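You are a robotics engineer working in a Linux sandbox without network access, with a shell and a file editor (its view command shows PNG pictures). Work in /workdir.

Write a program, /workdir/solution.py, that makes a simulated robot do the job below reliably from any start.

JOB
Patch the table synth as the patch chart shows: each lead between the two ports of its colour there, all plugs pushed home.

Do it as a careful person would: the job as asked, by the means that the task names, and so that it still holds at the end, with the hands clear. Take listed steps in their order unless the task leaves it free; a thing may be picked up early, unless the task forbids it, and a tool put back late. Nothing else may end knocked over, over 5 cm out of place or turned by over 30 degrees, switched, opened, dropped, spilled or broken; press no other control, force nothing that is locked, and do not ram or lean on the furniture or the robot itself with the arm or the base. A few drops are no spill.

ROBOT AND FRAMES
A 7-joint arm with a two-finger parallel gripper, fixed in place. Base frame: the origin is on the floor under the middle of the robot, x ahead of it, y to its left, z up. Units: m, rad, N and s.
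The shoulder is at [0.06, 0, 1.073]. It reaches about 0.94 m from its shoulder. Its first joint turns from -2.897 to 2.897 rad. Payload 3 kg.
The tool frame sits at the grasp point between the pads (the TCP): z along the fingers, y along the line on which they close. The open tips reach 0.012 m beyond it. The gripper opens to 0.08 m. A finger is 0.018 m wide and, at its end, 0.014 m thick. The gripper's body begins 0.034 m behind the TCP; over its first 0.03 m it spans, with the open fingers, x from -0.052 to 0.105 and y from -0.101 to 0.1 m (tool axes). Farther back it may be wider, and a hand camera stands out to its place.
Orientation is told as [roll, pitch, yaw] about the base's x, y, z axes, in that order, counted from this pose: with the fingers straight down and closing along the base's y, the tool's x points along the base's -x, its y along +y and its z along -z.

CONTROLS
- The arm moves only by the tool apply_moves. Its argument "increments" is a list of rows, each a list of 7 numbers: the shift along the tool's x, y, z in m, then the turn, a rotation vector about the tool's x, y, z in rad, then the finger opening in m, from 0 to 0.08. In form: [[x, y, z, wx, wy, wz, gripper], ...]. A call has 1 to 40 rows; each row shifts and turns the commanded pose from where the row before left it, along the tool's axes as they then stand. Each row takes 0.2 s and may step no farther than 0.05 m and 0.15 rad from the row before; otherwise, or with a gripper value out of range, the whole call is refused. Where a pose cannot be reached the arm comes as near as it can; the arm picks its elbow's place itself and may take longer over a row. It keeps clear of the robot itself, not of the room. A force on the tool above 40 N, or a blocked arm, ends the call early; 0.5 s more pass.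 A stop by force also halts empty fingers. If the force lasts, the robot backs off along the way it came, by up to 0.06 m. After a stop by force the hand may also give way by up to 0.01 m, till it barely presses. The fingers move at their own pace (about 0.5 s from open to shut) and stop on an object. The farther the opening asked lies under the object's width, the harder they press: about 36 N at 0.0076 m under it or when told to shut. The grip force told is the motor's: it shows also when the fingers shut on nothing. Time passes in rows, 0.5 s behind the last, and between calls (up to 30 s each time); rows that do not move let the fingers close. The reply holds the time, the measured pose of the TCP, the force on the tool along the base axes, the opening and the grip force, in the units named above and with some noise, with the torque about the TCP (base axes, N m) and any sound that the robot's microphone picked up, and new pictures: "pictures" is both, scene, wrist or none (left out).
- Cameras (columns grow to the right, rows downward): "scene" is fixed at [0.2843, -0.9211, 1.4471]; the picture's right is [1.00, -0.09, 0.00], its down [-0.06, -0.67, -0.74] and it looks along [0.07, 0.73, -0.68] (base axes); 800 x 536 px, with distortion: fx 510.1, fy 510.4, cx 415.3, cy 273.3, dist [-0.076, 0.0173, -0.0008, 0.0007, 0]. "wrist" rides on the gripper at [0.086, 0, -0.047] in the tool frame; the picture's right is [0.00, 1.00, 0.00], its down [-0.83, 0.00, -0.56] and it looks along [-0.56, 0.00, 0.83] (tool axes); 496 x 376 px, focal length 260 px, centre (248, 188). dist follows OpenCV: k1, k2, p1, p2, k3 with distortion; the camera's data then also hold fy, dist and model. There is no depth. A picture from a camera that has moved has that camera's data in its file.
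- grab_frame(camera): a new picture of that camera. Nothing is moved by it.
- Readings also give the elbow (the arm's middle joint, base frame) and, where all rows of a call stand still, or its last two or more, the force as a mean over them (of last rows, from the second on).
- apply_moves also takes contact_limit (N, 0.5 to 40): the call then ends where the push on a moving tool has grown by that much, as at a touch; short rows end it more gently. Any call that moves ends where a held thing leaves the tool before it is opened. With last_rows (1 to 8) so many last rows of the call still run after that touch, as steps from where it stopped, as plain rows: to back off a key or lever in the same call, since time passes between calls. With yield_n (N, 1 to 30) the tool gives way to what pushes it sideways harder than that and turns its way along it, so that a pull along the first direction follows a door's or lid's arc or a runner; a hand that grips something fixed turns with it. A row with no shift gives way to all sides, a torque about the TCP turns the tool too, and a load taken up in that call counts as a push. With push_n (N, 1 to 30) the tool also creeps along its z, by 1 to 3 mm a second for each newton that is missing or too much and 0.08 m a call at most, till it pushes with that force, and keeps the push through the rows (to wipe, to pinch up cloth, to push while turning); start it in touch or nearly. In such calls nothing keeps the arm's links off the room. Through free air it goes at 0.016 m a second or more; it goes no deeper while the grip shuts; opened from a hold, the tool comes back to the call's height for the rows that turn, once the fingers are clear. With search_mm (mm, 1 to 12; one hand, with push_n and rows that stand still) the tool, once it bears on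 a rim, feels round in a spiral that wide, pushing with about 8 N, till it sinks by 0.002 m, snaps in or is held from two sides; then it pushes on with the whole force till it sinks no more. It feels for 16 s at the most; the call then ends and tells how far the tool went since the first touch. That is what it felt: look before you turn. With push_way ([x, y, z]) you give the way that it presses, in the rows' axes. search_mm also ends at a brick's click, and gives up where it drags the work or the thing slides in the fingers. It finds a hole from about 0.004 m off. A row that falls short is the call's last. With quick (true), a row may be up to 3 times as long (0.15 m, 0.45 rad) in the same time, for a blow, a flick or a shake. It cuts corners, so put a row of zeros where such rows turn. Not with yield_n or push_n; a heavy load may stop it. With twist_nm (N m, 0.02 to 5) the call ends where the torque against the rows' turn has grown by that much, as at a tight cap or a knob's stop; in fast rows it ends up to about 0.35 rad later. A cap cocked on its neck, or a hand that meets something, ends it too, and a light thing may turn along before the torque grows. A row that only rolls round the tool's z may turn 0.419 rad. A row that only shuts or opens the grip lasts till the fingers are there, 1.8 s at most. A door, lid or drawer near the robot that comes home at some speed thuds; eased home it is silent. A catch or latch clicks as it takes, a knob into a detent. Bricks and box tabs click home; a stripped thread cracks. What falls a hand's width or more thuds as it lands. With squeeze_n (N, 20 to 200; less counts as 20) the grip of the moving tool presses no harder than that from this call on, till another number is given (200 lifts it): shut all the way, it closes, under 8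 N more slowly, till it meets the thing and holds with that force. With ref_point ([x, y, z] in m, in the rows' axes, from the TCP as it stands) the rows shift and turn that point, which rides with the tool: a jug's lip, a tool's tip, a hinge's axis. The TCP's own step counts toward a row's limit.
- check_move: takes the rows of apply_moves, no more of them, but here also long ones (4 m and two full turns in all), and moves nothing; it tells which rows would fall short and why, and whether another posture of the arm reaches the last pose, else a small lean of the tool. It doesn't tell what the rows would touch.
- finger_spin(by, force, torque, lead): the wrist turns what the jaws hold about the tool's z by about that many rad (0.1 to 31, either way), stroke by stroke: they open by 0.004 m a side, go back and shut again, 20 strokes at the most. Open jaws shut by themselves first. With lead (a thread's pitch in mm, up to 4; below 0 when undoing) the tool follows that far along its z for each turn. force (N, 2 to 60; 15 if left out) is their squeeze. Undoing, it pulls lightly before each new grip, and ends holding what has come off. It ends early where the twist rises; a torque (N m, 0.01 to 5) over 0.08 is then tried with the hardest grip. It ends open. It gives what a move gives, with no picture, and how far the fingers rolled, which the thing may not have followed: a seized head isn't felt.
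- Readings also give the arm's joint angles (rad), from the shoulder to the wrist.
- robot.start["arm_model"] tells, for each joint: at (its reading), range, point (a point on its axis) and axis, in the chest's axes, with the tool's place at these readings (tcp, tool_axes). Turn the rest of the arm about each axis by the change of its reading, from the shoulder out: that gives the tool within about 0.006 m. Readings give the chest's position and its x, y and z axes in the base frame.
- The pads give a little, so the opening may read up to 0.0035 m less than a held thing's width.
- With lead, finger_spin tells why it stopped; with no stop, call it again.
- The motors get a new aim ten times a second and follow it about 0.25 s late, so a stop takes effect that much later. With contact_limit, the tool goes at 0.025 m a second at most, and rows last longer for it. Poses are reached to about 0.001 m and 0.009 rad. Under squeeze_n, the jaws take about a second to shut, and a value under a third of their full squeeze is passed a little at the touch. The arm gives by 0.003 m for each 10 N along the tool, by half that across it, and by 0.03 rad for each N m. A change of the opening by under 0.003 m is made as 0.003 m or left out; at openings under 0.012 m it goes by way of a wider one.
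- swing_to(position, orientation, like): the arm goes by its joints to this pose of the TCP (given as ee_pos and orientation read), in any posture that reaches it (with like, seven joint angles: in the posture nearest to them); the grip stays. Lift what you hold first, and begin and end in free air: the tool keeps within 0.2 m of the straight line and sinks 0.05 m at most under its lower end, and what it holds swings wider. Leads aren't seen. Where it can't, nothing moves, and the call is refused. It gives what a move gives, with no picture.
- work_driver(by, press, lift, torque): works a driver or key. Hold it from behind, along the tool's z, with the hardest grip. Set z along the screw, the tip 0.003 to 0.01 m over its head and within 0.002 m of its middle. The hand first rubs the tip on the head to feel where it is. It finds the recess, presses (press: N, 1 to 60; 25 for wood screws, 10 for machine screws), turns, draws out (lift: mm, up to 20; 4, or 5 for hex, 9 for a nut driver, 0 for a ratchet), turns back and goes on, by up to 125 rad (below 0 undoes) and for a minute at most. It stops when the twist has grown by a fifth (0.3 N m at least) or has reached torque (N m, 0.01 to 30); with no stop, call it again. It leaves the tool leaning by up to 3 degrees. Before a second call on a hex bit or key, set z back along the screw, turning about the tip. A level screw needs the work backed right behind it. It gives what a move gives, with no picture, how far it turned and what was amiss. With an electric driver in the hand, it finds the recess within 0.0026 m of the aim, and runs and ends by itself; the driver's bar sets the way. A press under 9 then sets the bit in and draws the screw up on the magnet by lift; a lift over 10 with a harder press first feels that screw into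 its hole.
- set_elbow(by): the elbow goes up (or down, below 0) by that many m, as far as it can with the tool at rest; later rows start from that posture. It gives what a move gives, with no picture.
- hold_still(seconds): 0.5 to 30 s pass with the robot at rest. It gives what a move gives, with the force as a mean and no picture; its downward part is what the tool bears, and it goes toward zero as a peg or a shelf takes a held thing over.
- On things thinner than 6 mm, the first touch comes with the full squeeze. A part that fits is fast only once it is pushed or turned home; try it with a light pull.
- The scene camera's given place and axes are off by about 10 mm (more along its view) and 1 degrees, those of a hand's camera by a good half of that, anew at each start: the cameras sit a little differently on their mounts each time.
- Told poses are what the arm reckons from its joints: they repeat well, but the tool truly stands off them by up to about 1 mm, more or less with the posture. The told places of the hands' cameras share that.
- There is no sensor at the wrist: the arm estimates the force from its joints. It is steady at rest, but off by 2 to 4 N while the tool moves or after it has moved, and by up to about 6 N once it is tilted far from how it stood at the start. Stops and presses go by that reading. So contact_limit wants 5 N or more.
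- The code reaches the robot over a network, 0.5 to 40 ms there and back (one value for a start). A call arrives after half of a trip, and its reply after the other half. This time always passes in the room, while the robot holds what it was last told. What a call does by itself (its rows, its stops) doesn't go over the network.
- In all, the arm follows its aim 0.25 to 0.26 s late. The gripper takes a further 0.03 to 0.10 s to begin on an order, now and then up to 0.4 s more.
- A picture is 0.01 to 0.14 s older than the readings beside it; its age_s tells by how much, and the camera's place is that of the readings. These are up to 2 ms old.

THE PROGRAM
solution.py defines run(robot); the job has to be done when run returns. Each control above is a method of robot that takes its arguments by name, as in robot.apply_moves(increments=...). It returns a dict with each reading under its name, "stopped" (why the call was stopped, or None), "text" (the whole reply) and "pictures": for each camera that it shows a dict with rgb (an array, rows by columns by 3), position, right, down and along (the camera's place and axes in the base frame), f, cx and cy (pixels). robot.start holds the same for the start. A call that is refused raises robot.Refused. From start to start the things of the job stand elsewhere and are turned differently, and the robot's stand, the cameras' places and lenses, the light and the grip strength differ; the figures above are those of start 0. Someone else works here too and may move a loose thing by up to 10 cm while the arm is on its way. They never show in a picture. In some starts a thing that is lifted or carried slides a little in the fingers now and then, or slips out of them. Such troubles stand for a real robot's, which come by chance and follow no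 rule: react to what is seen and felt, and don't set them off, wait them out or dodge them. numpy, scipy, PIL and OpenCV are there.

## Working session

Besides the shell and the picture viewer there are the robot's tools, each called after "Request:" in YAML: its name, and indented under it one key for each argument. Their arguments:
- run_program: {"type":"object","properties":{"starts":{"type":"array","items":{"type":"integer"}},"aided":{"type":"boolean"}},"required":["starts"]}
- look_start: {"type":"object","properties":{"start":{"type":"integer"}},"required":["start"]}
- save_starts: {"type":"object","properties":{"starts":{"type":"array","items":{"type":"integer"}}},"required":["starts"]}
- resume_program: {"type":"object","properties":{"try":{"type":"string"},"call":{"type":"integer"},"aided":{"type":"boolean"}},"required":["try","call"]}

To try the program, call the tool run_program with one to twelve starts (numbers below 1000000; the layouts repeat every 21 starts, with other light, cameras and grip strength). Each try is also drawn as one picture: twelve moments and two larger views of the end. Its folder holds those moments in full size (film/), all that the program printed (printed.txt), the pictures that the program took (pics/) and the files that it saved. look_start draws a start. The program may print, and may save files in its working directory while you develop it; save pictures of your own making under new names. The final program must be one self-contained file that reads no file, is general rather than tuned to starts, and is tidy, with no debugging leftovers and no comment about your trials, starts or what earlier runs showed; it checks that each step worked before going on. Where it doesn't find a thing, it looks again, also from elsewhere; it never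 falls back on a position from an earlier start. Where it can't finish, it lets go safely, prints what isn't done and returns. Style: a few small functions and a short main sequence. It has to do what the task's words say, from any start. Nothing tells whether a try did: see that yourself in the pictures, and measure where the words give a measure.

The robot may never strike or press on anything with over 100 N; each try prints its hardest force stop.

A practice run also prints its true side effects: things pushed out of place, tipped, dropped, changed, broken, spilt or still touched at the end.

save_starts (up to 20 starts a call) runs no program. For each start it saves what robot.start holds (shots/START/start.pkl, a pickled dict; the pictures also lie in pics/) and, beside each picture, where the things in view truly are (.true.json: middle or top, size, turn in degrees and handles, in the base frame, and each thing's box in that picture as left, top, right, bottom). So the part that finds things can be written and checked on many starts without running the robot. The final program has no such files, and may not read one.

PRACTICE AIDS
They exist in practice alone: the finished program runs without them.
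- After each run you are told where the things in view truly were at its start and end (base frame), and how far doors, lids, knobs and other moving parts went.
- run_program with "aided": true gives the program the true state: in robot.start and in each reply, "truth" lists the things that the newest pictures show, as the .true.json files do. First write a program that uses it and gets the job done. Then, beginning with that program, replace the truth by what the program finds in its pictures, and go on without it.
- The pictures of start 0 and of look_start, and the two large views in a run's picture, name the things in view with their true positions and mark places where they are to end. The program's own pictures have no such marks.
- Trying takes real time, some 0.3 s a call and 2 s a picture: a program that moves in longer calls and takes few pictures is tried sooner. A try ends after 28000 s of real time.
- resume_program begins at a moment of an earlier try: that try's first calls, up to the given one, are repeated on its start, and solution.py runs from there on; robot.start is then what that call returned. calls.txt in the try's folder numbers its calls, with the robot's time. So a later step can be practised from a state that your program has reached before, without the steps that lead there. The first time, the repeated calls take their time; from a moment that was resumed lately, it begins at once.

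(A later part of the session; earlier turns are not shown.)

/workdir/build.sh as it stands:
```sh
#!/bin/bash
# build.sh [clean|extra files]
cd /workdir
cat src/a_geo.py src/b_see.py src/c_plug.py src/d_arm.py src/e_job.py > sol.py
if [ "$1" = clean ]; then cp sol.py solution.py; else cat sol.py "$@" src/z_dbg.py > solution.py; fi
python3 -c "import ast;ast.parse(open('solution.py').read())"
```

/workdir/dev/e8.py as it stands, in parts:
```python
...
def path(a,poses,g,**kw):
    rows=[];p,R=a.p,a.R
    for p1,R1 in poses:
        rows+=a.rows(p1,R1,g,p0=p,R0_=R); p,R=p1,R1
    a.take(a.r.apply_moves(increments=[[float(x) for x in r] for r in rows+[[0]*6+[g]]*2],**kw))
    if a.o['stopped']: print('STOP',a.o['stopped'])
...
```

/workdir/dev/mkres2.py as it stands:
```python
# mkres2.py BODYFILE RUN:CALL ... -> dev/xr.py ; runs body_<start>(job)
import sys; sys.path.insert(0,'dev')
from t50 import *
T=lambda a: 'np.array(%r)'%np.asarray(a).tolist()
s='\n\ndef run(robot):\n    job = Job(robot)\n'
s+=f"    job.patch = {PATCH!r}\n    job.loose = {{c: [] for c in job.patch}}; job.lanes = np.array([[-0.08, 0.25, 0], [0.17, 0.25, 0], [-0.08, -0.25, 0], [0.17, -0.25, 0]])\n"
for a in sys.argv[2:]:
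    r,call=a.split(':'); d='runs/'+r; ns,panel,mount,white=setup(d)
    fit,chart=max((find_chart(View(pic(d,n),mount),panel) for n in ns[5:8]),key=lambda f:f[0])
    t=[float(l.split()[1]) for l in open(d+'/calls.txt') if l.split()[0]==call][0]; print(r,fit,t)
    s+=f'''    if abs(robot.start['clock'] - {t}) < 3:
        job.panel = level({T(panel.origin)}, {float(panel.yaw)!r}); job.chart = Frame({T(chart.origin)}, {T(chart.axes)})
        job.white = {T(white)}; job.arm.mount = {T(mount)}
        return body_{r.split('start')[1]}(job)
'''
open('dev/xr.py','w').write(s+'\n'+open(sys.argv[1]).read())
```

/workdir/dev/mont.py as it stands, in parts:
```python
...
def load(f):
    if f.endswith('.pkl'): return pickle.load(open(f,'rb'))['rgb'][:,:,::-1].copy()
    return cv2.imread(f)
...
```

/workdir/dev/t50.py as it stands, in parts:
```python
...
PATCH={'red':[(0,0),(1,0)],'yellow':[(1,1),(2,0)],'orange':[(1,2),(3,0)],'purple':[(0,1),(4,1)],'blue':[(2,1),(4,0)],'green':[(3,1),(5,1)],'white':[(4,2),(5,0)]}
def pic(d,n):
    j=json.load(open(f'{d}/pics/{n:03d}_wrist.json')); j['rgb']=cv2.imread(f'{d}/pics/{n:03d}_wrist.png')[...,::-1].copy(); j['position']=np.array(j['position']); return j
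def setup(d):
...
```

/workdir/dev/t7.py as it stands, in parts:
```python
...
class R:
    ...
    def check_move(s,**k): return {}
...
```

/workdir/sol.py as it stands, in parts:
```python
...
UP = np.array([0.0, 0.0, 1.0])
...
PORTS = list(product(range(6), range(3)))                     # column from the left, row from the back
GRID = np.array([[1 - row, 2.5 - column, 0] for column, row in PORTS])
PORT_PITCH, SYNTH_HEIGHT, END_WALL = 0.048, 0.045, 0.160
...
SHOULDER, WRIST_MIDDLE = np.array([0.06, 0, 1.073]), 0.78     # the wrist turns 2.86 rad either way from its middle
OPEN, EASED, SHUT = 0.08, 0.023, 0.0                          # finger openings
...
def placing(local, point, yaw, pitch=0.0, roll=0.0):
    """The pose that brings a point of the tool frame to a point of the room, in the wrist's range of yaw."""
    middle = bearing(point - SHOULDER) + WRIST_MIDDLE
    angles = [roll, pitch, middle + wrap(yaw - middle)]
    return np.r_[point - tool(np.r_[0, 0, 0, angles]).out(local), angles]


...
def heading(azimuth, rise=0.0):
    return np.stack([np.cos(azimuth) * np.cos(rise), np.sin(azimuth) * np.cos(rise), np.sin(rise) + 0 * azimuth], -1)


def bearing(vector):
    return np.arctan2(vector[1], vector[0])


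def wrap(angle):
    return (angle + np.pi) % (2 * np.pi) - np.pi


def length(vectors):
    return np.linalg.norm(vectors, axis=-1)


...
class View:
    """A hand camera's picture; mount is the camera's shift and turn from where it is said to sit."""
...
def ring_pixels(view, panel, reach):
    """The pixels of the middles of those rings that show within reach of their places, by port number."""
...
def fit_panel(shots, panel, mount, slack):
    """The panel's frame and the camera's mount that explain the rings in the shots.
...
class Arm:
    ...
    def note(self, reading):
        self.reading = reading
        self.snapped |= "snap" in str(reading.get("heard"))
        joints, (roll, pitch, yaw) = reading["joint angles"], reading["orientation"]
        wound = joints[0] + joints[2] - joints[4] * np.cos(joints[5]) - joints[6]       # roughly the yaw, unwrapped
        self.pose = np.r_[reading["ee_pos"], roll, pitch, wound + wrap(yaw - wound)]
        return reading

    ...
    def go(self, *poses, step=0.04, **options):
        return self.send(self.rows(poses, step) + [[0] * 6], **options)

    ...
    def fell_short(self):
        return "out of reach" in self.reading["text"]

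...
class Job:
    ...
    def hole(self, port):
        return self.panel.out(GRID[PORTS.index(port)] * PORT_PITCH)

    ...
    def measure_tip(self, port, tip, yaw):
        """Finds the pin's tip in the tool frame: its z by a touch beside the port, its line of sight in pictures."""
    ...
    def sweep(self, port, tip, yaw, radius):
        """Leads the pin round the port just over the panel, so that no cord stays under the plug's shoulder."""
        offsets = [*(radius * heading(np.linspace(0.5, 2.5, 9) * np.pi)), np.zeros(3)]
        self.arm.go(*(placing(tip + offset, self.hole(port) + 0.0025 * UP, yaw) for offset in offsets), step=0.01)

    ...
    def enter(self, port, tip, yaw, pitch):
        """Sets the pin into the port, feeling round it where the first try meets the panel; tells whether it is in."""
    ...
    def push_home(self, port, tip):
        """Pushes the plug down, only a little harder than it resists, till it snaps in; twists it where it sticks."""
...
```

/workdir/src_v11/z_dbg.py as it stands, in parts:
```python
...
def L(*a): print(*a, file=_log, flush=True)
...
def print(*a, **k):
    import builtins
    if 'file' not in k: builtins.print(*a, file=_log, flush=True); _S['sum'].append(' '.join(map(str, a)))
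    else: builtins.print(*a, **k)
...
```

View /workdir/v/a.png

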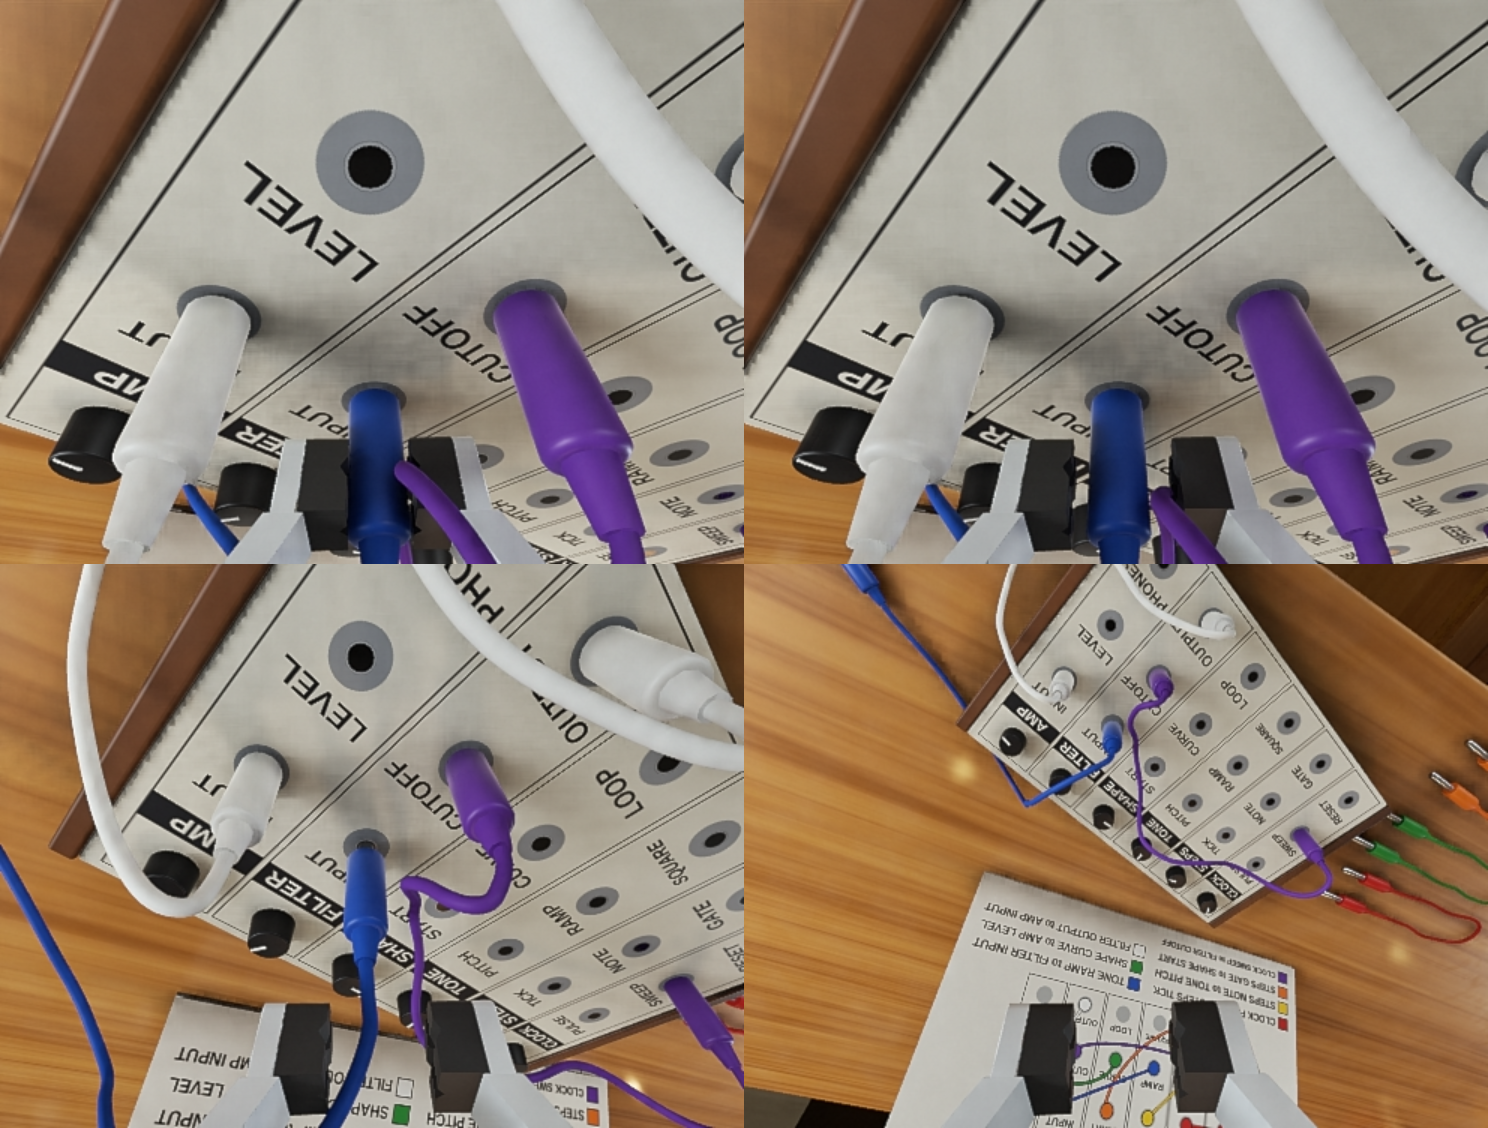

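```bash
cd /workdir && python3 dev/calls.py runs/044_start855 233 300; cat src/c_plug.py; cat dev/t50.py | head -40
cat > dev/body.txt <<'E'
def chatty(job, look=False):
    arm = job.arm; note = arm.note
    def n2(r):
        o = note(r); L('      q', r['clock'], r['joint angles'], arm.pose, r['elbow'] if 'elbow' in r else '', r['text'][r['text'].find('chest axes'):].split('\n')[1:], r.get("joints allow a turn about the tool's z of"))
        return o
    arm.note = n2
def body_855(job):
    arm = job.arm; arm.opening = SHUT; chatty(job); L(arm.reading['text'])
    job.check_panel = lambda v: True
    port, yaw = (1, 2), arm.pose[5]
    tip = np.array([-0.004, 0, 0.0626])
    for y in np.arange(-1.6, 2.9, 0.4):
        ps = [placing(tip, job.hole(port) + h * UP, y) for h in (0.1, 0.05, 0.0, -0.033)]
        rows = [[*map(float, row), 0.0] for row in arm.rows(ps, 0.03, 0.3)]
        L(y, arm.robot.check_move(increments=rows)['text'].replace('\n', ' | '))
    job.travel = lambda p: None
    tip = job.measure_tip(port, np.array([-0.0059, 0, 0.06]), yaw)
    job.sweep(port, tip, yaw, 0.011); job.enter(port, tip, yaw, -0.03); job.push_home(port, tip)
E
python3 dev/mkres2.py dev/body.txt 044_start855:233 && ./build.sh dev/xr.py
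```

```text
4.1 [G234] 2.3 1.6 1.5 [G238] 1.5 [G240] 1.6 0.9 2.1 1.3 0.7 0.7 0.7 0.7 0.8 0.7 0.9 0.9 0.9 0.6 0.7 4.7 5.0 [G258] 2.3 1.6 1.5 [G262] 1.4 [G264] 1.7 1.0   (t=632.8)
0.9 0.9 1.9 1.5 1.0 0.7 0.7 0.7 0.7 0.7 0.8 0.9 0.8 0.7 0.8 0.8 0.8 0.7 0.7 0.8 0.7 0.8 0.7 0.7 0.8 0.7 0.7 0.7 0.7 0.9 1.7 1.5 7.0 3.1 
# ---------------------------------------------------------------- plugs in pictures

def strip(along, across, weight):
    s, t = np.meshgrid(np.arange(*along, 0.002), across)
    return np.c_[s.ravel(), t.ravel(), np.full(s.size, weight / s.size)]


# Where a plug's colour should and should not show: rows of (toward the pin, across, weight).
OUTLINE = np.vstack([strip((-0.015, 0.016), both(0.0015, 0.004, 0.0056), 0.65),
                     strip((-0.015, 0.016), both(0.0084, 0.0100), -0.45),
                     strip((0.0155, 0.016), both(0.001, 0.003, 0.005), 0.12),
                     strip((-0.0155, -0.015), both(0.003, 0.005), 0.08),
                     strip((0.0185, 0.023), both(0.001, 0.003, 0.005), -0.3),
                     strip((-0.023, -0.0185), both(0.0062, 0.0075), -0.15),
                     strip((-0.030, -0.019), both(0.0007), 0.15)])
CORD = np.vstack([strip((-0.011, 0.012), both(0.0007), 1), strip((-0.011, 0.012), both(0.004, 0.006), -1)])
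BESIDE_CORD = strip((-0.03, 0.031), both(0.004, 0.006, 0.008, 0.01, 0.012), 1)


def outline_score(sights, plugs, outline=OUTLINE):
    """How well plugs, rows of (barrel's x, y, z, pin's azimuth, rise), fit pairs of a view and its likeness."""
    middles, ways = plugs[:, :3], heading(plugs[:, 3], plugs[:, 4])
    along, across, weights = outline.T
    bulge = np.sqrt(np.maximum(BARREL_RADIUS ** 2 - across ** 2, 0)) * np.clip(along / 0.015, -1, 1)
    scores = []
    for view, like in sights:
        rays = middles - view.camera.origin
        sides = np.cross(ways, rays)
        slant = np.minimum(abs((ways * rays).sum(1)) / length(sides), 2)
        points = (middles[:, None] + (along + slant[:, None] * bulge)[..., None] * ways[:, None]
                  + across[:, None] * (sides / length(sides)[:, None])[:, None])
        scores.append(view.sample(like, points) @ weights)
    return np.mean(scores, 0)


def fit_plug(sights, guess, table):
    """The score and the plug that fit best near the guess; lying flat on the table wins in doubt."""
    def flat(x):
        return np.c_[x[:, :2], np.full(len(x), table + BARREL_RADIUS), x[:, 2], np.zeros(len(x))]

    fits = []
    for start in (guess, guess * [1, 1, 1, 1, -1] + [0, 0, 0, np.pi, 0]):
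        score, plug = climb(lambda x: outline_score(sights, x), start, [0.002, 0.002, 0.002, 0.1, 0.1])
        fits.append((score - 0.08 - 0.1 * ramp(plug[2] - table, 0.017, 0.047), plug))
        score, plug = climb(lambda x: outline_score(sights, flat(x)), plug[[0, 1, 3]], [0.002, 0.002, 0.1], 10, 40)
        fits.append((score, flat(plug[None])[0]))
    return max(fits, key=lambda fit: fit[0])


def find_plugs(sights, table):
    """The plugs that two views show, as (score, plug), the best first."""
    (view, like), (other_view, other_like) = sights
    eye = view.camera.origin
    points = lattice(level([*eye[:2], table + BARREL_RADIUS]), (0.45, 0.45), 0.002)
    top = view.sample(like, points)
    fits = []
    for spot in points[peaks(smooth(top, 2.2) - 0.6 * smooth(top, 9), 0.2, 5)][:14]:
        ray = spot + np.arange(-0.04, 0.09, 0.002)[:, None] * (eye - spot) / (eye - spot)[2]
        match = other_view.sample(smooth(other_like, 2.5) - 0.6 * smooth(other_like, 10), ray[None])[0]
        best = 0.2
        for middle, rises in ((spot, [0]), (ray[match.argmax()], [-1, -0.5, 0, 0.5, 1])):
            choices = product(rises, np.arange(16) * np.pi / 8, both(0.003, 0.01), (-0.004, 0, 0.004))
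            rise, azimuth, along, across = np.array(list(choices)).T
            middles = middle + heading(azimuth, rise) * along[:, None] + heading(azimuth + np.pi / 2) * across[:, None]
            tries = np.c_[middles, azimuth, rise]
            scores = outline_score(sights, tries)
            if scores.max() > best:
                best = scores.max()
                fits.append(fit_plug(sights, tries[scores.argmax()], table))
    found = []
    for score, plug in sorted(fits, key=lambda fit: -fit[0]):
        gaps = [Frame(other[:3], turn(other[3] * UP) @ turn([0, -other[4], 0])).into(plug[:3]) for _, other in found]
        if score > 0.4 and all(abs(gap[0]) > 0.05 or length(gap[1:]) > 0.01 for gap in gaps):
            found.append((score, plug))
    return found


def barrel_shows(sights, point):
    """Whether something as thick as a barrel shows near this point in every view."""
    near = lattice(level(point), (0.006, 0.006), 0.002)
    return np.min([view.sample(smooth(like, 2.5), near) for view, like in sights], 0).max() > 0.5


def find_cord(sights, middle, table):
    """Short stretches of a cord that three views show round a place, as rows like a plug's."""
    floor = lattice(level([*middle[:2], table]), (0.18, 0.18), 0.003).reshape(-1, 3)
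    points = floor + np.arange(0.002, 0.14, 0.003)[:, None, None] * UP
    shown = np.min([view.sample(smooth(like, 1) - smooth(like, 6), points) for view, like in sights], 0)
    points = left = points[shown > 0.15][np.argsort(-shown[shown > 0.15])]
    fits = []
    while len(left) and len(fits) < 80:
        near, left = points[length(points - left[0]) < 0.012], left[length(left - left[0]) > 0.012]
        way = np.linalg.svd(near - near.mean(0), full_matrices=False)[2][0]
        guess = [*near.mean(0), bearing(way), np.arctan2(way[2], length(way[:2]))]
        fits.append(climb(lambda x: outline_score(sights, x, CORD), guess, [0.0015] * 3 + [0.25] * 2, 8, 30))
    return [piece for score, piece in fits if min(outline_score([sight], piece[None], CORD) for sight in sights) > 0.4]


def find_pin(shots, x, z):
    """How clearly the held pin shows near this z on the plane at this x of the tool frame, and its end's y and z.

    The pin has two long edges and an end, and it stays the same while the ground behind it changes.
    """
    step = 0.00025
    ys, zs = np.arange(-27, 28) * step, np.arange(0.012, 0.11, step)
    plane = np.stack([np.full((len(zs), len(ys)), x), *np.meshgrid(ys, zs)], -1)
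    images = np.log([view.sample(view.rgb, hand.out(plane)).astype(np.float32) + 10 for view, hand in shots])
    across = ramp(length(images[:, :, 8:] - images[:, :, :-8]), 0.03, 0.3)
    along = ramp(length(np.roll(images, 6, 1) - np.roll(images, -6, 1)), 0.03, 0.3).mean(0)
    same = ramp(np.ptp(images, axis=0).mean(-1), 0.3, 0.08)
    along, same = (cv2.blur(image, (15, 1))[:, 16:-17] for image in (along, same))
    totals = np.cumsum(np.median(np.minimum(across[:, :, 25:], across[:, :, :-25]), 0) + 0.5 * same - 0.65, 0)
    score = (totals - np.minimum.accumulate(totals)) / 96 + 0.14 * along - ((zs[:, None] - z) / 0.035) ** 2
    row, column = np.unravel_index(score.argmax(), score.shape)
    return score.max(), ys[column] + 16.5 * step, zs[row]


import sys,json,glob,pickle; sys.path.insert(0,'.')
from sol import *
np.set_printoptions(precision=2,suppress=True,linewidth=200)
PATCH={'red':[(0,0),(1,0)],'yellow':[(1,1),(2,0)],'orange':[(1,2),(3,0)],'purple':[(0,1),(4,1)],'blue':[(2,1),(4,0)],'green':[(3,1),(5,1)],'white':[(4,2),(5,0)]}
def pic(d,n):
    j=json.load(open(f'{d}/pics/{n:03d}_wrist.json')); j['rgb']=cv2.imread(f'{d}/pics/{n:03d}_wrist.png')[...,::-1].copy(); j['position']=np.array(j['position']); return j
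def setup(d):
    ns=sorted(int(f.split('/')[-1].split('_')[0]) for f in glob.glob(d+'/pics/*_wrist.png'))
    k=1
    while True:
        view=View(pic(d,ns[k]),np.zeros(6)); grid=find_port_grid(view,0.775); k+=1
        if grid: break
    slack = np.r_[[0.1] * 4, [0.03] * 3, [0.04] * 3]
    shots=[(view.picture, ring_pixels(view, grid, 0.006))]
    panel,mount=fit_panel(shots, level(grid.origin, grid.yaw), np.zeros(6), slack)
    for n in ns[k:k+3]:
        view=View(pic(d,n),mount); shots.append((view.picture, ring_pixels(view,panel,0.02))); panel,mount=fit_panel(shots,panel,mount,slack)
    return ns,panel,mount,paper_white(view,panel)
def pairs(d,ns,panel,mount):
    want=[]
    for aside,pitch in ((-0.04,0.45),(0.04,0.2)):
        t=panel.origin-0.045*UP+aside*heading(panel.yaw+np.pi/2)
        want.append(tool(looking(t,0.3,panel.yaw,pitch)).out([0.086,0,-0.047]))
    P={n:np.array(json.load(open(f'{d}/pics/{n:03d}_wrist.json'))['position']) for n in ns}
    for a,b in zip(ns,ns[1:]):
        if length(P[a]-want[0])<0.012 and length(P[b]-want[1])<0.012: yield a,[View(pic(d,n),mount) for n in (a,b)]
if __name__=='__main__':
    out=[]
    for d in sorted(glob.glob('runs/042_*')+glob.glob('runs/037_*')):
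        ns,panel,mount,white=setup(d)
        for a,views in pairs(d,ns,panel,mount):
            p,_=fit_panel([(views[0].picture,ring_pixels(views[0],panel,0.005))],panel,mount,np.r_[0.01,0.01,0,0.003,np.zeros(6)])
            out.append((d[5:]+f':{a}',[v.picture for v in views],mount,(p.origin,p.yaw),white))
    for d in sorted(glob.glob('runs/036_*')+glob.glob('runs/035_*')):
        fs=sorted(glob.glob(d+'/*check_ports.pkl'))
        for a,b in zip(fs[::2],fs[1::2]):
            A,B=pickle.load(open(a,'rb')),pickle.load(open(b,'rb'))
            out.append((a[5:-16],[A,B],A['mount'],A['panel'],A['white']))
    pickle.dump(out,open('v/checks.pkl','wb')); print(len(out))
044_start855 0.7842538544287283 592.5
```

Request:
resume_program:
  try: "044_start855"
  call: 233
  aided: true

```text
start 855: the program ran to its end; ended at 615 s after 36 calls; force stops 0; side effects: synth orange lead b is still touched; picture: runs/047_start855/film.png
truly, at the start (base frame, m): red lead middle [0.47, 0.236, 0.733]; red plug middle [0.464, 0.114, 0.737], turned 21.0 degrees; red plug middle [0.499, 0.117, 0.737], turned 19.0 degrees; yellow lead middle [0.316, -0.537, 0.733]; yellow plug middle [0.327, -0.415, 0.737], turned 159.0 degrees; yellow plug middle [0.361, -0.423, 0.737], turned 36.0 degrees; orange lead middle [0.31, 0.24, 0.733]; orange plug middle [0.303, 0.118, 0.737], turned 174.0 degrees; orange plug middle [0.339, 0.121, 0.737], turned 150.0 degrees; purple lead middle [0.483, -0.482, 0.734]; purple plug middle [0.518, -0.365, 0.737], turned 155.0 degrees; purple plug middle [0.552, -0.38, 0.737], turned 155.0 degrees; blue lead middle [0.555, 0.234, 0.733]; blue plug middle [0.537, 0.112, 0.737], turned 12.0 degrees; blue plug middle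 [0.573, 0.112, 0.737], turned 170.0 degrees; green lead middle [0.405, 0.234, 0.733]
truly, at the end (base frame, m): red lead middle [0.396, 0.006, 0.806]; red plug middle [0.441, -0.055, 0.781], turned -89.0 degrees; yellow lead middle [0.316, -0.537, 0.733]; yellow plug middle [0.327, -0.415, 0.737], turned 159.0 degrees; yellow plug middle [0.361, -0.423, 0.737], turned 36.0 degrees; orange lead middle [0.45, 0.013, 0.797]; orange plug middle [0.518, 0.162, 0.737], turned 83.0 degrees; orange plug middle [0.346, -0.037, 0.795], turned -128.0 degrees; purple lead middle [0.483, -0.482, 0.734]; purple plug middle [0.518, -0.365, 0.737], turned 155.0 degrees; purple plug middle [0.552, -0.38, 0.737], turned 155.0 degrees; blue lead middle [0.449, -0.132, 0.814]; blue plug middle [0.413, -0.196, 0.781], turned -93.0 degrees; blue plug middle [0.384, -0.093, 0.781], turned -135.0 degrees; green lead middle [0.405, 0.234, 0.733]; green plug middle [0.387, 0.112, 0.737], turned 9.0 degrees
```

```bash
cd /workdir; cut -c1-420 runs/047_start855/log.txt | tail -n +12
```

```text
chest axes: [[1.0, 0.0, 0.0], [0.0, 1.0, 0.0], [0.0, 0.0, 1.0]]
-1.6 every row is in reach
-1.2000000000000002 every row is in reach
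-0.8000000000000003 every row is in reach
-0.40000000000000036 every row is in reach
-4.440892098500626e-16 every row is in reach
0.39999999999999947 every row is in reach
0.7999999999999994 every row is in reach
1.1999999999999993 every row is in reach
1.5999999999999992 every row is in reach
1.9999999999999991 every row is in reach
2.399999999999999 every row is in reach
2.7999999999999985 every row is in reach
> measure_tip [[1, 2], [-0.0059  0.      0.06  ], 0.7820] call 12 t 592.5 q [-0.059, -0.571, -0.138, 3.019, -0.12, 0.695, -0.864]
  pic 001_measure_tip
   truth in hand orange plug [-0.0071  0.      0.0256] 3
      q 594.9 [0.41, -0.255, -0.75, 3.03, -0.532, 0.34, -0.597] [ 0.3511 -0.049   0.8497 -0.002  -0.004   0.78  ] [0.0628, -0.0601, 1.394] [] [2.618, -2.269]
   15 {'contact_limit': 6} [0.3516, -0.0489, 0.8361] [0.0, -0.002, 0.78] F [1.8, 0.0, 0.8] 0.013  stopped in row 5: the force on the tool changed by as much as was asked; th
      q 596.5 [0.459, -0.173, -0.78, 3.028, -0.478, 0.262, -0.63] [ 0.3516 -0.0489  0.8361  0.     -0.002   0.78  ] [0.089, -0.0511, 1.3941] ["stopped in row 5: the force on the tool changed by as much as was asked; the commanded pose now lies on the row's line, as far along as the tool got"] [2.618, -2.443]
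      q 598.0 [0.346, -0.429, -0.689, 3.03, -0.56, 0.518, -0.578] [ 0.3504 -0.0487  0.8818 -0.002  -0.004   0.78  ] [0.008, -0.074, 1.3872] [] [2.618, -2.793]
  pic 002_measure_tip
   truth in hand orange plug [-0.0065  0.0002  0.0248] 4
      q 599.3 [0.396, -0.264, -0.73, 3.028, -0.532, 0.361, -0.592] [ 0.3508 -0.049   0.852   0.      0.007   0.78  ] [0.06, -0.0601, 1.3942] [] [2.618, -2.443]
  pic 003_measure_tip
   truth in hand orange plug [-0.006  -0.0001  0.025 ] 5
< find_pin [1.0673, -0.0001, 0.0663] cpu 0.0
< measure_tip [-0.0043 -0.0001  0.0627] cpu 0.1
  reach 20 apply_moves [0.7, -0.314, -1.157, 3.032, -0.892, 0.368, -0.37] out of reach, approached as far as the arm can: row 5 (row 5: the arm would meet the robot's body; short by 0.007 m and 0.0 rad)
      q 600.9 [0.7, -0.314, -1.157, 3.032, -0.892, 0.368, -0.37] [ 0.3368 -0.0469  0.838  -0.002  -0.002   0.787 ] [0.058, -0.1001, 1.3839] [] [2.443, 0.0]
> enter [[1, 2], [-0.0043 -0.0001  0.0627], 0.7820, -0.0300] call 20 t 600.9 q [0.7, -0.314, -1.157, 3.032, -0.892, 0.368, -0.37]
      q 601.8 [0.712, -0.333, -1.159, 3.032, -0.867, 0.36, -0.374] [ 0.3423 -0.0401  0.8422  0.003  -0.033   0.778 ] [0.055, -0.1038, 1.3823] [] [2.443, 0.0]
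  reach 22 apply_moves [0.808, -0.229, -1.236, 3.032, -0.808, 0.255, -0.408] out of reach, approached as far as the arm can: row 5 (row 5: the arm would meet the robot's body; short by 0.004 m and 0.0 rad)
      q 603.3 [0.808, -0.229, -1.236, 3.032, -0.808, 0.255, -0.408] [ 0.3424 -0.0407  0.8291  0.004  -0.034   0.78  ] [0.085, -0.0861, 1.387] [] [2.443, 0.0]
< enter True cpu 0.0
> push_home [[1, 2], [-0.0043 -0.0001  0.0627]] call 22 t 603.3 q [0.808, -0.229, -1.236, 3.032, -0.808, 0.255, -0.408]
  reach 23 apply_moves [0.819, -0.22, -1.243, 3.032, -0.799, 0.246, -0.414] out of reach, approached as far as the arm can: row 1 (row 1: the arm would meet the robot's body; short by 0.0 m and 0.0 rad)
      q 604.0 [0.819, -0.22, -1.243, 3.032, -0.799, 0.246, -0.414] [ 0.3424 -0.0408  0.8281  0.004  -0.034   0.778 ] [0.088, -0.0849, 1.3871] [] [2.443, 0.0]
  reach 24 apply_moves [0.834, -0.208, -1.257, 3.032, -0.787, 0.232, -0.422] out of reach, approached as far as the arm can: row 1 (row 1: the arm would meet the robot's body; short by 0.0 m and 0.0 rad)
      q 604.7 [0.834, -0.208, -1.257, 3.032, -0.787, 0.232, -0.422] [ 0.3423 -0.0409  0.8265  0.003  -0.033   0.78  ] [0.0911, -0.0819, 1.388] [] [2.443, 0.0]
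  reach 25 apply_moves [0.834, -0.208, -1.255, 3.032, -0.787, 0.232, -0.422] out of reach, approached as far as the arm can: row 1 (row 1: the arm would meet the robot's body; short by 0.0 m and 0.0 rad)
      q 605.5 [0.834, -0.208, -1.255, 3.032, -0.787, 0.232, -0.422] [ 0.3424 -0.0409  0.8264  0.003  -0.033   0.78  ] [0.0911, -0.0819, 1.388] [] [2.443, 0.0]
   26 {'push_n': 14.0} [0.343, -0.0398, 0.8248] [0.002, 0.049, 0.777] F [-10.3, -9.3, 14.7] 0.013  None
      q 607.0 [0.857, -0.188, -1.206, 3.002, -0.77, 0.318, -0.37] [ 0.343  -0.0398  0.8248  0.002   0.049   0.777 ] [0.098, -0.0731, 1.3891] [] [2.618, -0.524]
   27 {'push_n': 14.0, 'yield_n': 3} [0.343, -0.0401, 0.8245] [0.005, 0.047, 0.777] F [-2.6, 0.6, 14.5] 0.013  None
      q 608.5 [0.86, -0.187, -1.211, 3.004, -0.763, 0.314, -0.379] [ 0.343  -0.0401  0.8245  0.005   0.047   0.777 ] [0.0991, -0.073, 1.3891] [] [2.618, -0.349]
  reach 28 apply_moves [0.89, -0.155, -1.286, 3.032, -0.73, 0.201, -0.452] out of reach, approached as far as the arm can: row 4 (row 4: the arm would meet the robot's body; short by 0.0 m and 0.0 rad)
      q 609.8 [0.89, -0.155, -1.286, 3.032, -0.73, 0.201, -0.452] [ 0.3406 -0.0426  0.8201  0.003  -0.016   0.779 ] [0.105, -0.07, 1.3889] [] [2.443, 0.0]
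  reach 29 apply_moves [0.902, -0.15, -1.295, 3.032, -0.717, 0.195, -0.461] out of reach, approached as far as the arm can: row 1 (row 1: the arm would meet the robot's body; short by 0.0 m and 0.0 rad)
      q 610.5 [0.902, -0.15, -1.295, 3.032, -0.717, 0.195, -0.461] [ 0.3409 -0.0424  0.8194  0.003  -0.016   0.779 ] [0.107, -0.069, 1.389] [] [2.443, 0.0]
> twist [[1, 2], 28] call 29 t 610.5 q [0.902, -0.15, -1.295, 3.032, -0.717, 0.195, -0.461]
  reach 30 apply_moves [0.904, -0.15, -1.297, 3.032, -0.716, 0.195, -0.461] out of reach, approached as far as the arm can: row 1 (row 1: the arm would meet the robot's body; short by 0.001 m and 0.087 rad)
      q 611.2 [0.904, -0.15, -1.297, 3.032, -0.716, 0.195, -0.461] [ 0.3408 -0.0424  0.8194  0.005  -0.016   0.776 ] [0.107, -0.069, 1.389] [] [2.443, 0.0]
  reach 31 apply_moves [0.902, -0.148, -1.295, 3.032, -0.717, 0.195, -0.459] out of reach, approached as far as the arm can: row 1 (row 1: the arm would meet the robot's body; short by 0.0 m and 0.0 rad)
      q 612.0 [0.902, -0.148, -1.295, 3.032, -0.717, 0.195, -0.459] [ 0.3408 -0.0424  0.8194  0.004  -0.016   0.776 ] [0.107, -0.069, 1.389] [] [2.443, 0.0]
> twist [[1, 2], 28] call 31 t 612.0 q [0.902, -0.148, -1.295, 3.032, -0.717, 0.195, -0.459]
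  reach 32 apply_moves [0.902, -0.148, -1.295, 3.032, -0.717, 0.195, -0.459] out of reach, approached as far as the arm can: row 1 (row 1: the arm would meet the robot's body; short by 0.001 m and 0.087 rad)
      q 612.7 [0.902, -0.148, -1.295, 3.032, -0.717, 0.195, -0.459] [ 0.3408 -0.0424  0.8194  0.004  -0.014   0.779 ] [0.107, -0.068, 1.389] [] [2.443, 0.0]
  reach 33 apply_moves [0.902, -0.148, -1.295, 3.032, -0.717, 0.195, -0.461] out of reach, approached as far as the arm can: row 1 (row 1: the arm would meet the robot's body; short by 0.0 m and 0.0 rad)
      q 613.4 [0.902, -0.148, -1.295, 3.032, -0.717, 0.195, -0.461] [ 0.3408 -0.0424  0.8194  0.004  -0.016   0.779 ] [0.107, -0.068, 1.389] [] [2.443, 0.0]
> twist [[1, 2], 28] call 33 t 613.4 q [0.902, -0.148, -1.295, 3.032, -0.717, 0.195, -0.461]
  reach 34 apply_moves [0.904, -0.148, -1.297, 3.032, -0.716, 0.194, -0.461] out of reach, approached as far as the arm can: row 1 (row 1: the arm would meet the robot's body; short by 0.001 m and 0.087 rad)
      q 614.1 [0.904, -0.148, -1.297, 3.032, -0.716, 0.194, -0.461] [ 0.3408 -0.0424  0.8194  0.003  -0.016   0.776 ] [0.1072, -0.0689, 1.389] [] [2.443, 0.0]
      q 615.0 [0.904, -0.148, -1.297, 3.032, -0.716, 0.194, -0.461] [ 0.3408 -0.0424  0.8194  0.004  -0.016   0.778 ] [0.1072, -0.0689, 1.389] [] [2.443, 0.0]
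  pic 004_end
   truth in hand orange plug [-0.0071  0.0001  0.0245] 1
```

```bash
cd /workdir && sed -n 1,110p src/b_see.py
```

```text
# ---------------------------------------------------------------- pictures

class View:
    """A hand camera's picture; mount is the camera's shift and turn from where it is said to sit."""

    def __init__(self, picture, mount):
        self.picture, self.rgb = picture, np.asarray(picture["rgb"])
        axes = np.array([picture["right"], picture["down"], picture["along"]], float).T
        self.camera = Frame(picture["position"] + axes @ mount[:3], axes @ turn(mount[3:]))

    def pixel(self, points):
        seen = self.camera.into(points)
        flat = seen[..., :2] / np.maximum(seen[..., 2:], 1e-3)
        return flat * self.picture["f"] + [self.picture["cx"] - 0.5, self.picture["cy"] - 0.5]

    def sample(self, image, points, outside=0):
        pixels = self.pixel(points).astype(np.float32)
        return cv2.remap(image, pixels[..., 0], pixels[..., 1], cv2.INTER_LINEAR, borderValue=(outside,) * 3)


def smooth(image, sigma):
    return cv2.GaussianBlur(image, (0, 0), sigma)


def peaks(score, least, apart):
    top = (score >= cv2.dilate(score, np.ones((apart, apart), np.uint8))) & (score > least)
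    return tuple(np.argwhere(top)[np.argsort(-score[top])].T)


def log_grey(rgb):
    return np.log(rgb.astype(np.float32).mean(-1) + 8)


def tint(rgb, white):
    """Hue in degrees, saturation and brightness, on log scales counted from white."""
    c = np.log(np.asarray(rgb, np.float32) + 10) - np.log(np.float32(white) + 10)
    u, v = c[..., 0] - c[..., 1], c[..., 2] - c[..., 1]
    return np.degrees(np.arctan2(v, u)), np.hypot(u, v), c.max(-1)


def hue_gap(hue, colour):
    return abs((hue - HUES[colour][0] + 180) % 360 - 180)


def likeness(rgb, white, colour):
    """How well each pixel fits a lead's colour, from 0 to 1."""
    hue, saturation, brightness = tint(smooth(rgb, 0.6), white)
    if colour == "white":
        return ramp(saturation, 0.42, 0.16) * ramp(brightness, -0.75, -0.35)
    like = ramp(hue_gap(hue, colour) / HUES[colour][1], 1.4, 0.8) * ramp(brightness, -1.7, -1.2)
    if colour == "orange":                                    # wood has the same hue, but glows less
        wood = np.float32((hue_gap(hue, colour) < 18) & (saturation > 0.35) & (brightness > -0.8))
        glow = saturation + brightness
        usual = cv2.blur(glow * wood, (91, 91)) / (cv2.blur(wood, (91, 91)) + 0.01)
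        return like * ramp(glow - np.clip(usual, 0.2, 0.6), 0.08, 0.36) * ramp(saturation, 0.4, 0.6)
    if colour == "yellow":                                    # pale yellow is a highlight only beside full yellow
        full = like * ramp(saturation, 0.6, 0.95)
        pale = like ** 2 * ramp(saturation, 0.15, 0.3) * ramp(brightness, -0.3, -0.1)
        return np.maximum(full, pale * cv2.dilate(full, np.ones((9, 9), np.uint8)))
    return like * ramp(saturation, 0.3, 0.65)


# ---------------------------------------------------------------- the panel and the chart in pictures

def darkness(top, step):
    """How much darker than its surroundings each place of a picture from above is, from 0 to 1."""
    grey = smooth(log_grey(top), 0.5)
    paper = cv2.morphologyEx(grey, cv2.MORPH_CLOSE, np.ones((2 * int(0.0125 / step) + 1,) * 2, np.uint8))
    return ramp(paper - grey, 0, 0.3)


def ring_score(top, step):
    """How much each place of a picture from above looks like the middle of a port's dark ring."""
    dark, n = darkness(top, step), int(0.014 / step) + 1
    i, j = np.mgrid[-n:n + 1, -n:n + 1] * step
    sectors = []
    for angle in np.arange(8) * np.pi / 4:
        wedge = np.maximum(np.cos(np.arctan2(j, i) - angle) - 0.8, 0)
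        inner, outer = wedge * (abs(np.hypot(i, j) - 0.0065) < 0.002), wedge * (abs(np.hypot(i, j) - 0.0118) < 0.0017)
        sectors.append(cv2.filter2D(dark, -1, np.float32(inner / inner.sum() - outer / outer.sum())))
    return np.sort(sectors, 0)[1:5].mean(0)


def has_header(view, panel):
    """Whether the black band with paper on both sides runs behind the ports."""
    lines = [Frame(panel.out([x, 0, 0]), panel.axes) for x in (0.062, 0.086, 0.1)]
    before, band, behind = (view.sample(view.rgb, lattice(line, (0.004, 0.13), 0.002)) for line in lines)
    paper = np.percentile(before.min(-1), 70)
    return np.percentile(band.max(-1), 25) < 0.8 * paper and np.percentile(behind.min(-1), 80) > 0.75 * paper


def find_port_grid(view, height):
    """The frame, scaled to fit, in which most of the ports show at about this height; else None."""
    eye, axis = view.camera.origin, view.camera.axes[:, 2]
    points = lattice(level(eye + axis * (height - eye[2]) / axis[2]), (0.45, 0.45), 0.0015)
    top = view.sample(view.rgb, points)
    pale = cv2.blur(cv2.cvtColor(top, cv2.COLOR_RGB2HSV)[..., 1], (15, 15)) <= 100
    rings = points[peaks(ring_score(top, 0.0015) * pale, 0.15, 15)][:60]
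    most, best = 0.75 * len(PORTS), None
    for a, b, row in product(rings, rings, (-1, 0, 1)):
        scale = length(a - b) / (5 * PORT_PITCH)
        if abs(scale - 1) < 0.125:
            axes = turn((bearing(a - b) - np.pi / 2) * UP) * scale
            grid = Frame((a + b) / 2 + axes[:, 0] * row * PORT_PITCH, axes)
            miss = length(grid.out(GRID * PORT_PITCH)[:, None] - rings).min(1)
            votes = np.maximum(1 - (miss / 0.007) ** 2, 0).sum()
            if votes > most and has_header(view, grid):
                most, best = votes, grid
    return best
```

```bash
cd /workdir && cat > dev/t60.py <<'E'
import sys; sys.path.insert(0,'dev')
from t50 import *
from multiprocessing import Pool
def one(d):
    cv2.setNumThreads(1)
    ns,panel,mount,white=setup(d)
    rad=sorted(round(float(length((panel.out(GRID[PORTS.index(p)]*PORT_PITCH)-SHOULDER)[:2])),3) for c in PATCH for p in PATCH[c])
    sel=[]
    for n in ns[8:]:
        j=json.load(open(f'{d}/pics/{n:03d}_wrist.json'))
        if abs(j['along'][2]+0.83)<0.01 and 0.96<j['position'][2]<1.0 and n+4 in ns and n+6 in ns: sel.append(n)
    out=[]
    for n in sel:
        v=View(pic(d,n),mount); r=ring_pixels(v,panel,0.005)
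        if r: panel,_=fit_panel([(v.picture,r)],panel,mount,np.r_[0.01,0.01,0,0.003,np.zeros(6)])
        out.append((n,v.picture,(panel.origin,panel.yaw)))
    print(d,int(d.split('start')[1])%21,rad[:3],rad[-1],len(sel),flush=True)
    return d,mount,white,out
if __name__=='__main__':
    with Pool(4) as p: R=p.map(one,sorted(glob.glob('runs/044_*')+glob.glob('runs/042_*')+glob.glob('runs/037_*')))
    pickle.dump(R,open('v/obl.pkl','wb'))
E
nproc; time python3 dev/t60.py
```

```text
2
runs/037_start429 9 [0.43, 0.47, 0.477] 0.589 9
runs/037_start421 1 [0.358, 0.398, 0.405] 0.523 10
runs/037_start435 15 [0.289, 0.313, 0.337] 0.42 12
runs/037_start425 5 [0.41, 0.423, 0.457] 0.529 15
runs/037_start431 11 [0.337, 0.374, 0.385] 0.481 10
runs/037_start436 16 [0.323, 0.366, 0.371] 0.486 10
runs/037_start422 2 [0.347, 0.392, 0.393] 0.5 11
runs/037_start426 6 [0.367, 0.396, 0.411] 0.549 11
runs/037_start433 13 [0.275, 0.31, 0.321] 0.456 9
runs/037_start437 17 [0.348, 0.392, 0.396] 0.503 10
runs/037_start424 4 [0.421, 0.434, 0.468] 0.54 11
runs/037_start428 8 [0.36, 0.381, 0.408] 0.488 11
runs/042_start640 10 [0.408, 0.435, 0.452] 0.594 8
runs/042_start630 0 [0.341, 0.368, 0.384] 0.528 12
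runs/042_start636 6 [0.366, 0.397, 0.411] 0.548 13
runs/042_start644 14 [0.349, 0.377, 0.393] 0.534 9
runs/042_start642 12 [0.41, 0.446, 0.456] 0.579 8
runs/042_start633 3 [0.3, 0.327, 0.343] 0.489 11
runs/042_start637 7 [0.414, 0.451, 0.461] 0.558 11
runs/042_start648 18 [0.323, 0.337, 0.362] 0.525 11
runs/042_start635 5 [0.411, 0.424, 0.458] 0.53 10
runs/042_start643 13 [0.276, 0.31, 0.321] 0.457 12
runs/042_start639 9 [0.43, 0.47, 0.477] 0.588 12
runs/042_start649 19 [0.358, 0.385, 0.406] 0.492 11
runs/044_start841 1 [0.358, 0.397, 0.405] 0.523 11
runs/044_start845 5 [0.41, 0.423, 0.457] 0.529 10
runs/044_start851 11 [0.337, 0.374, 0.385] 0.481 12
runs/044_start855 15 [0.289, 0.314, 0.337] 0.421 11
runs/044_start842 2 [0.347, 0.391, 0.393] 0.5 10
runs/044_start846 6 [0.367, 0.397, 0.411] 0.548 13
runs/044_start853 13 [0.276, 0.31, 0.321] 0.457 12
runs/044_start856 16 [0.325, 0.367, 0.372] 0.485 13
runs/044_start844 4 [0.421, 0.434, 0.468] 0.54 11
runs/044_start848 8 [0.36, 0.381, 0.408] 0.488 11
runs/044_start854 14 [0.348, 0.377, 0.392] 0.534 12
runs/044_start860 20 [0.338, 0.379, 0.385] 0.501 11
real	0m53.350s
user	1m41.181s
sys	0m2.539s
```

```bash
cd /workdir && cat > dev/t61.py <<'E'
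import sys; sys.path.insert(0,'dev')
from t50 import *
R=pickle.load(open('v/obl.pkl','rb'))
for d,mount,white,out in R:
    if int(d.split('start')[1])%21 in (13,15,3):
        for n,p,pan in out:
            a=np.array(p['along']); yaw=bearing(a); tcp=p['position']+0.086*heading(yaw)
            r=length((tcp-SHOULDER)[:2])
            if r<0.325: print(d,n,'r %.3f rel yaw %.2f'%(r,wrap(yaw-bearing(tcp-SHOULDER))),tcp)
E
python3 dev/t61.py
cat > dev/body.txt <<'E'
def chatty(job, look=False):
    arm = job.arm; note = arm.note
    def n2(r):
        o = note(r); L('      q', r['clock'], r['joint angles'], arm.pose, r.get("joints allow a turn about the tool's z of"))
        return o
    arm.note = n2
def body_855(job):
    arm = job.arm; arm.opening = SHUT; chatty(job)
    job.check_panel = lambda v: True
    port, yaw = (1, 2), arm.pose[5]
    tip = np.array([-0.004, 0, 0.0626]); f = bearing(job.hole(port) - SHOULDER)
    for rel in (0.9, 0.3, -0.4, -1.2, 1.6, 2.4):
        L('REL', rel)
        arm.go(placing(tip, job.hole(port) + 0.1 * UP + 0.04 * heading(f), f + rel))
        for dr in (0.01, 0, -0.01, -0.02, -0.03):
            arm.go(placing(tip, job.hole(port) + 0.004 * UP + dr * heading(f), f + rel), step=0.02)
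            if arm.fell_short(): break
        arm.go(placing(tip, job.hole(port) + 0.1 * UP + 0.04 * heading(f), f + rel))
E
python3 dev/mkres2.py dev/body.txt 044_start855:233 && ./build.sh dev/xr.py
```

```text
runs/037_start433 224 r 0.323 rel yaw -1.44 [0.38 0.01 0.98]
runs/037_start433 422 r 0.287 rel yaw -1.25 [ 0.34 -0.05  0.98]
runs/037_start435 272 r 0.294 rel yaw 0.94 [ 0.35 -0.05  0.98]
runs/037_start435 569 r 0.315 rel yaw -0.61 [ 0.33 -0.17  0.98]
runs/042_start633 600 r 0.309 rel yaw -1.14 [ 0.34 -0.13  0.98]
runs/042_start633 626 r 0.309 rel yaw -1.13 [ 0.34 -0.13  0.98]
runs/042_start643 220 r 0.323 rel yaw -1.43 [0.38 0.   0.98]
runs/042_start643 420 r 0.286 rel yaw -1.25 [ 0.34 -0.05  0.98]
runs/042_start643 491 r 0.285 rel yaw -1.25 [ 0.34 -0.05  0.98]
runs/044_start853 222 r 0.322 rel yaw -1.44 [0.38 0.01 0.98]
runs/044_start853 415 r 0.286 rel yaw -1.25 [ 0.34 -0.05  0.98]
runs/044_start855 271 r 0.295 rel yaw 0.94 [ 0.35 -0.05  0.98]
runs/044_start855 296 r 0.295 rel yaw 0.95 [ 0.35 -0.05  0.98]
runs/044_start855 615 r 0.316 rel yaw -0.60 [ 0.33 -0.17  0.98]
044_start855 0.7842538544287283 592.5
```

Request:
resume_program:
  try: "044_start855"
  call: 233

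```text
start 855: the program ran to its end; ended at 639 s after 33 calls; force stops 0; side effects: synth orange lead b is still touched; picture: runs/048_start855/film.png
truly, at the start (base frame, m): red lead middle [0.47, 0.236, 0.733]; red plug middle [0.464, 0.114, 0.737], turned 21.0 degrees; red plug middle [0.499, 0.117, 0.737], turned 19.0 degrees; yellow lead middle [0.316, -0.537, 0.733]; yellow plug middle [0.327, -0.415, 0.737], turned 159.0 degrees; yellow plug middle [0.361, -0.423, 0.737], turned 36.0 degrees; orange lead middle [0.31, 0.24, 0.733]; orange plug middle [0.303, 0.118, 0.737], turned 174.0 degrees; orange plug middle [0.339, 0.121, 0.737], turned 150.0 degrees; purple lead middle [0.483, -0.482, 0.734]; purple plug middle [0.518, -0.365, 0.737], turned 155.0 degrees; purple plug middle [0.552, -0.38, 0.737], turned 155.0 degrees; blue lead middle [0.555, 0.234, 0.733]; blue plug middle [0.537, 0.112, 0.737], turned 12.0 degrees; blue plug middle [0.573, 0.112, 0.737], turned 170.0 degrees; green lead middle [0.405, 0.234, 0.733]
truly, at the end (base frame, m): red lead middle [0.396, 0.006, 0.806]; red plug middle [0.441, -0.055, 0.781], turned -89.0 degrees; red plug middle [0.45, -0.008, 0.781], turned -56.0 degrees; yellow lead middle [0.316, -0.537, 0.733]; yellow plug middle [0.327, -0.415, 0.737], turned 159.0 degrees; yellow plug middle [0.361, -0.423, 0.737], turned 36.0 degrees; orange lead middle [0.412, 0.049, 0.855]; orange plug middle [0.484, 0.177, 0.738], turned 128.0 degrees; orange plug middle [0.385, -0.039, 0.911], turned -42.0 degrees; purple lead middle [0.483, -0.482, 0.734]; purple plug middle [0.518, -0.365, 0.737], turned 155.0 degrees; purple plug middle [0.552, -0.38, 0.737], turned 155.0 degrees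; blue lead middle [0.449, -0.132, 0.814]; blue plug middle [0.413, -0.196, 0.781], turned -93.0 degrees; blue plug middle [0.384, -0.093, 0.781], turned -135.0 degrees; green lead middle [0.405, 0.234, 0.733]
```

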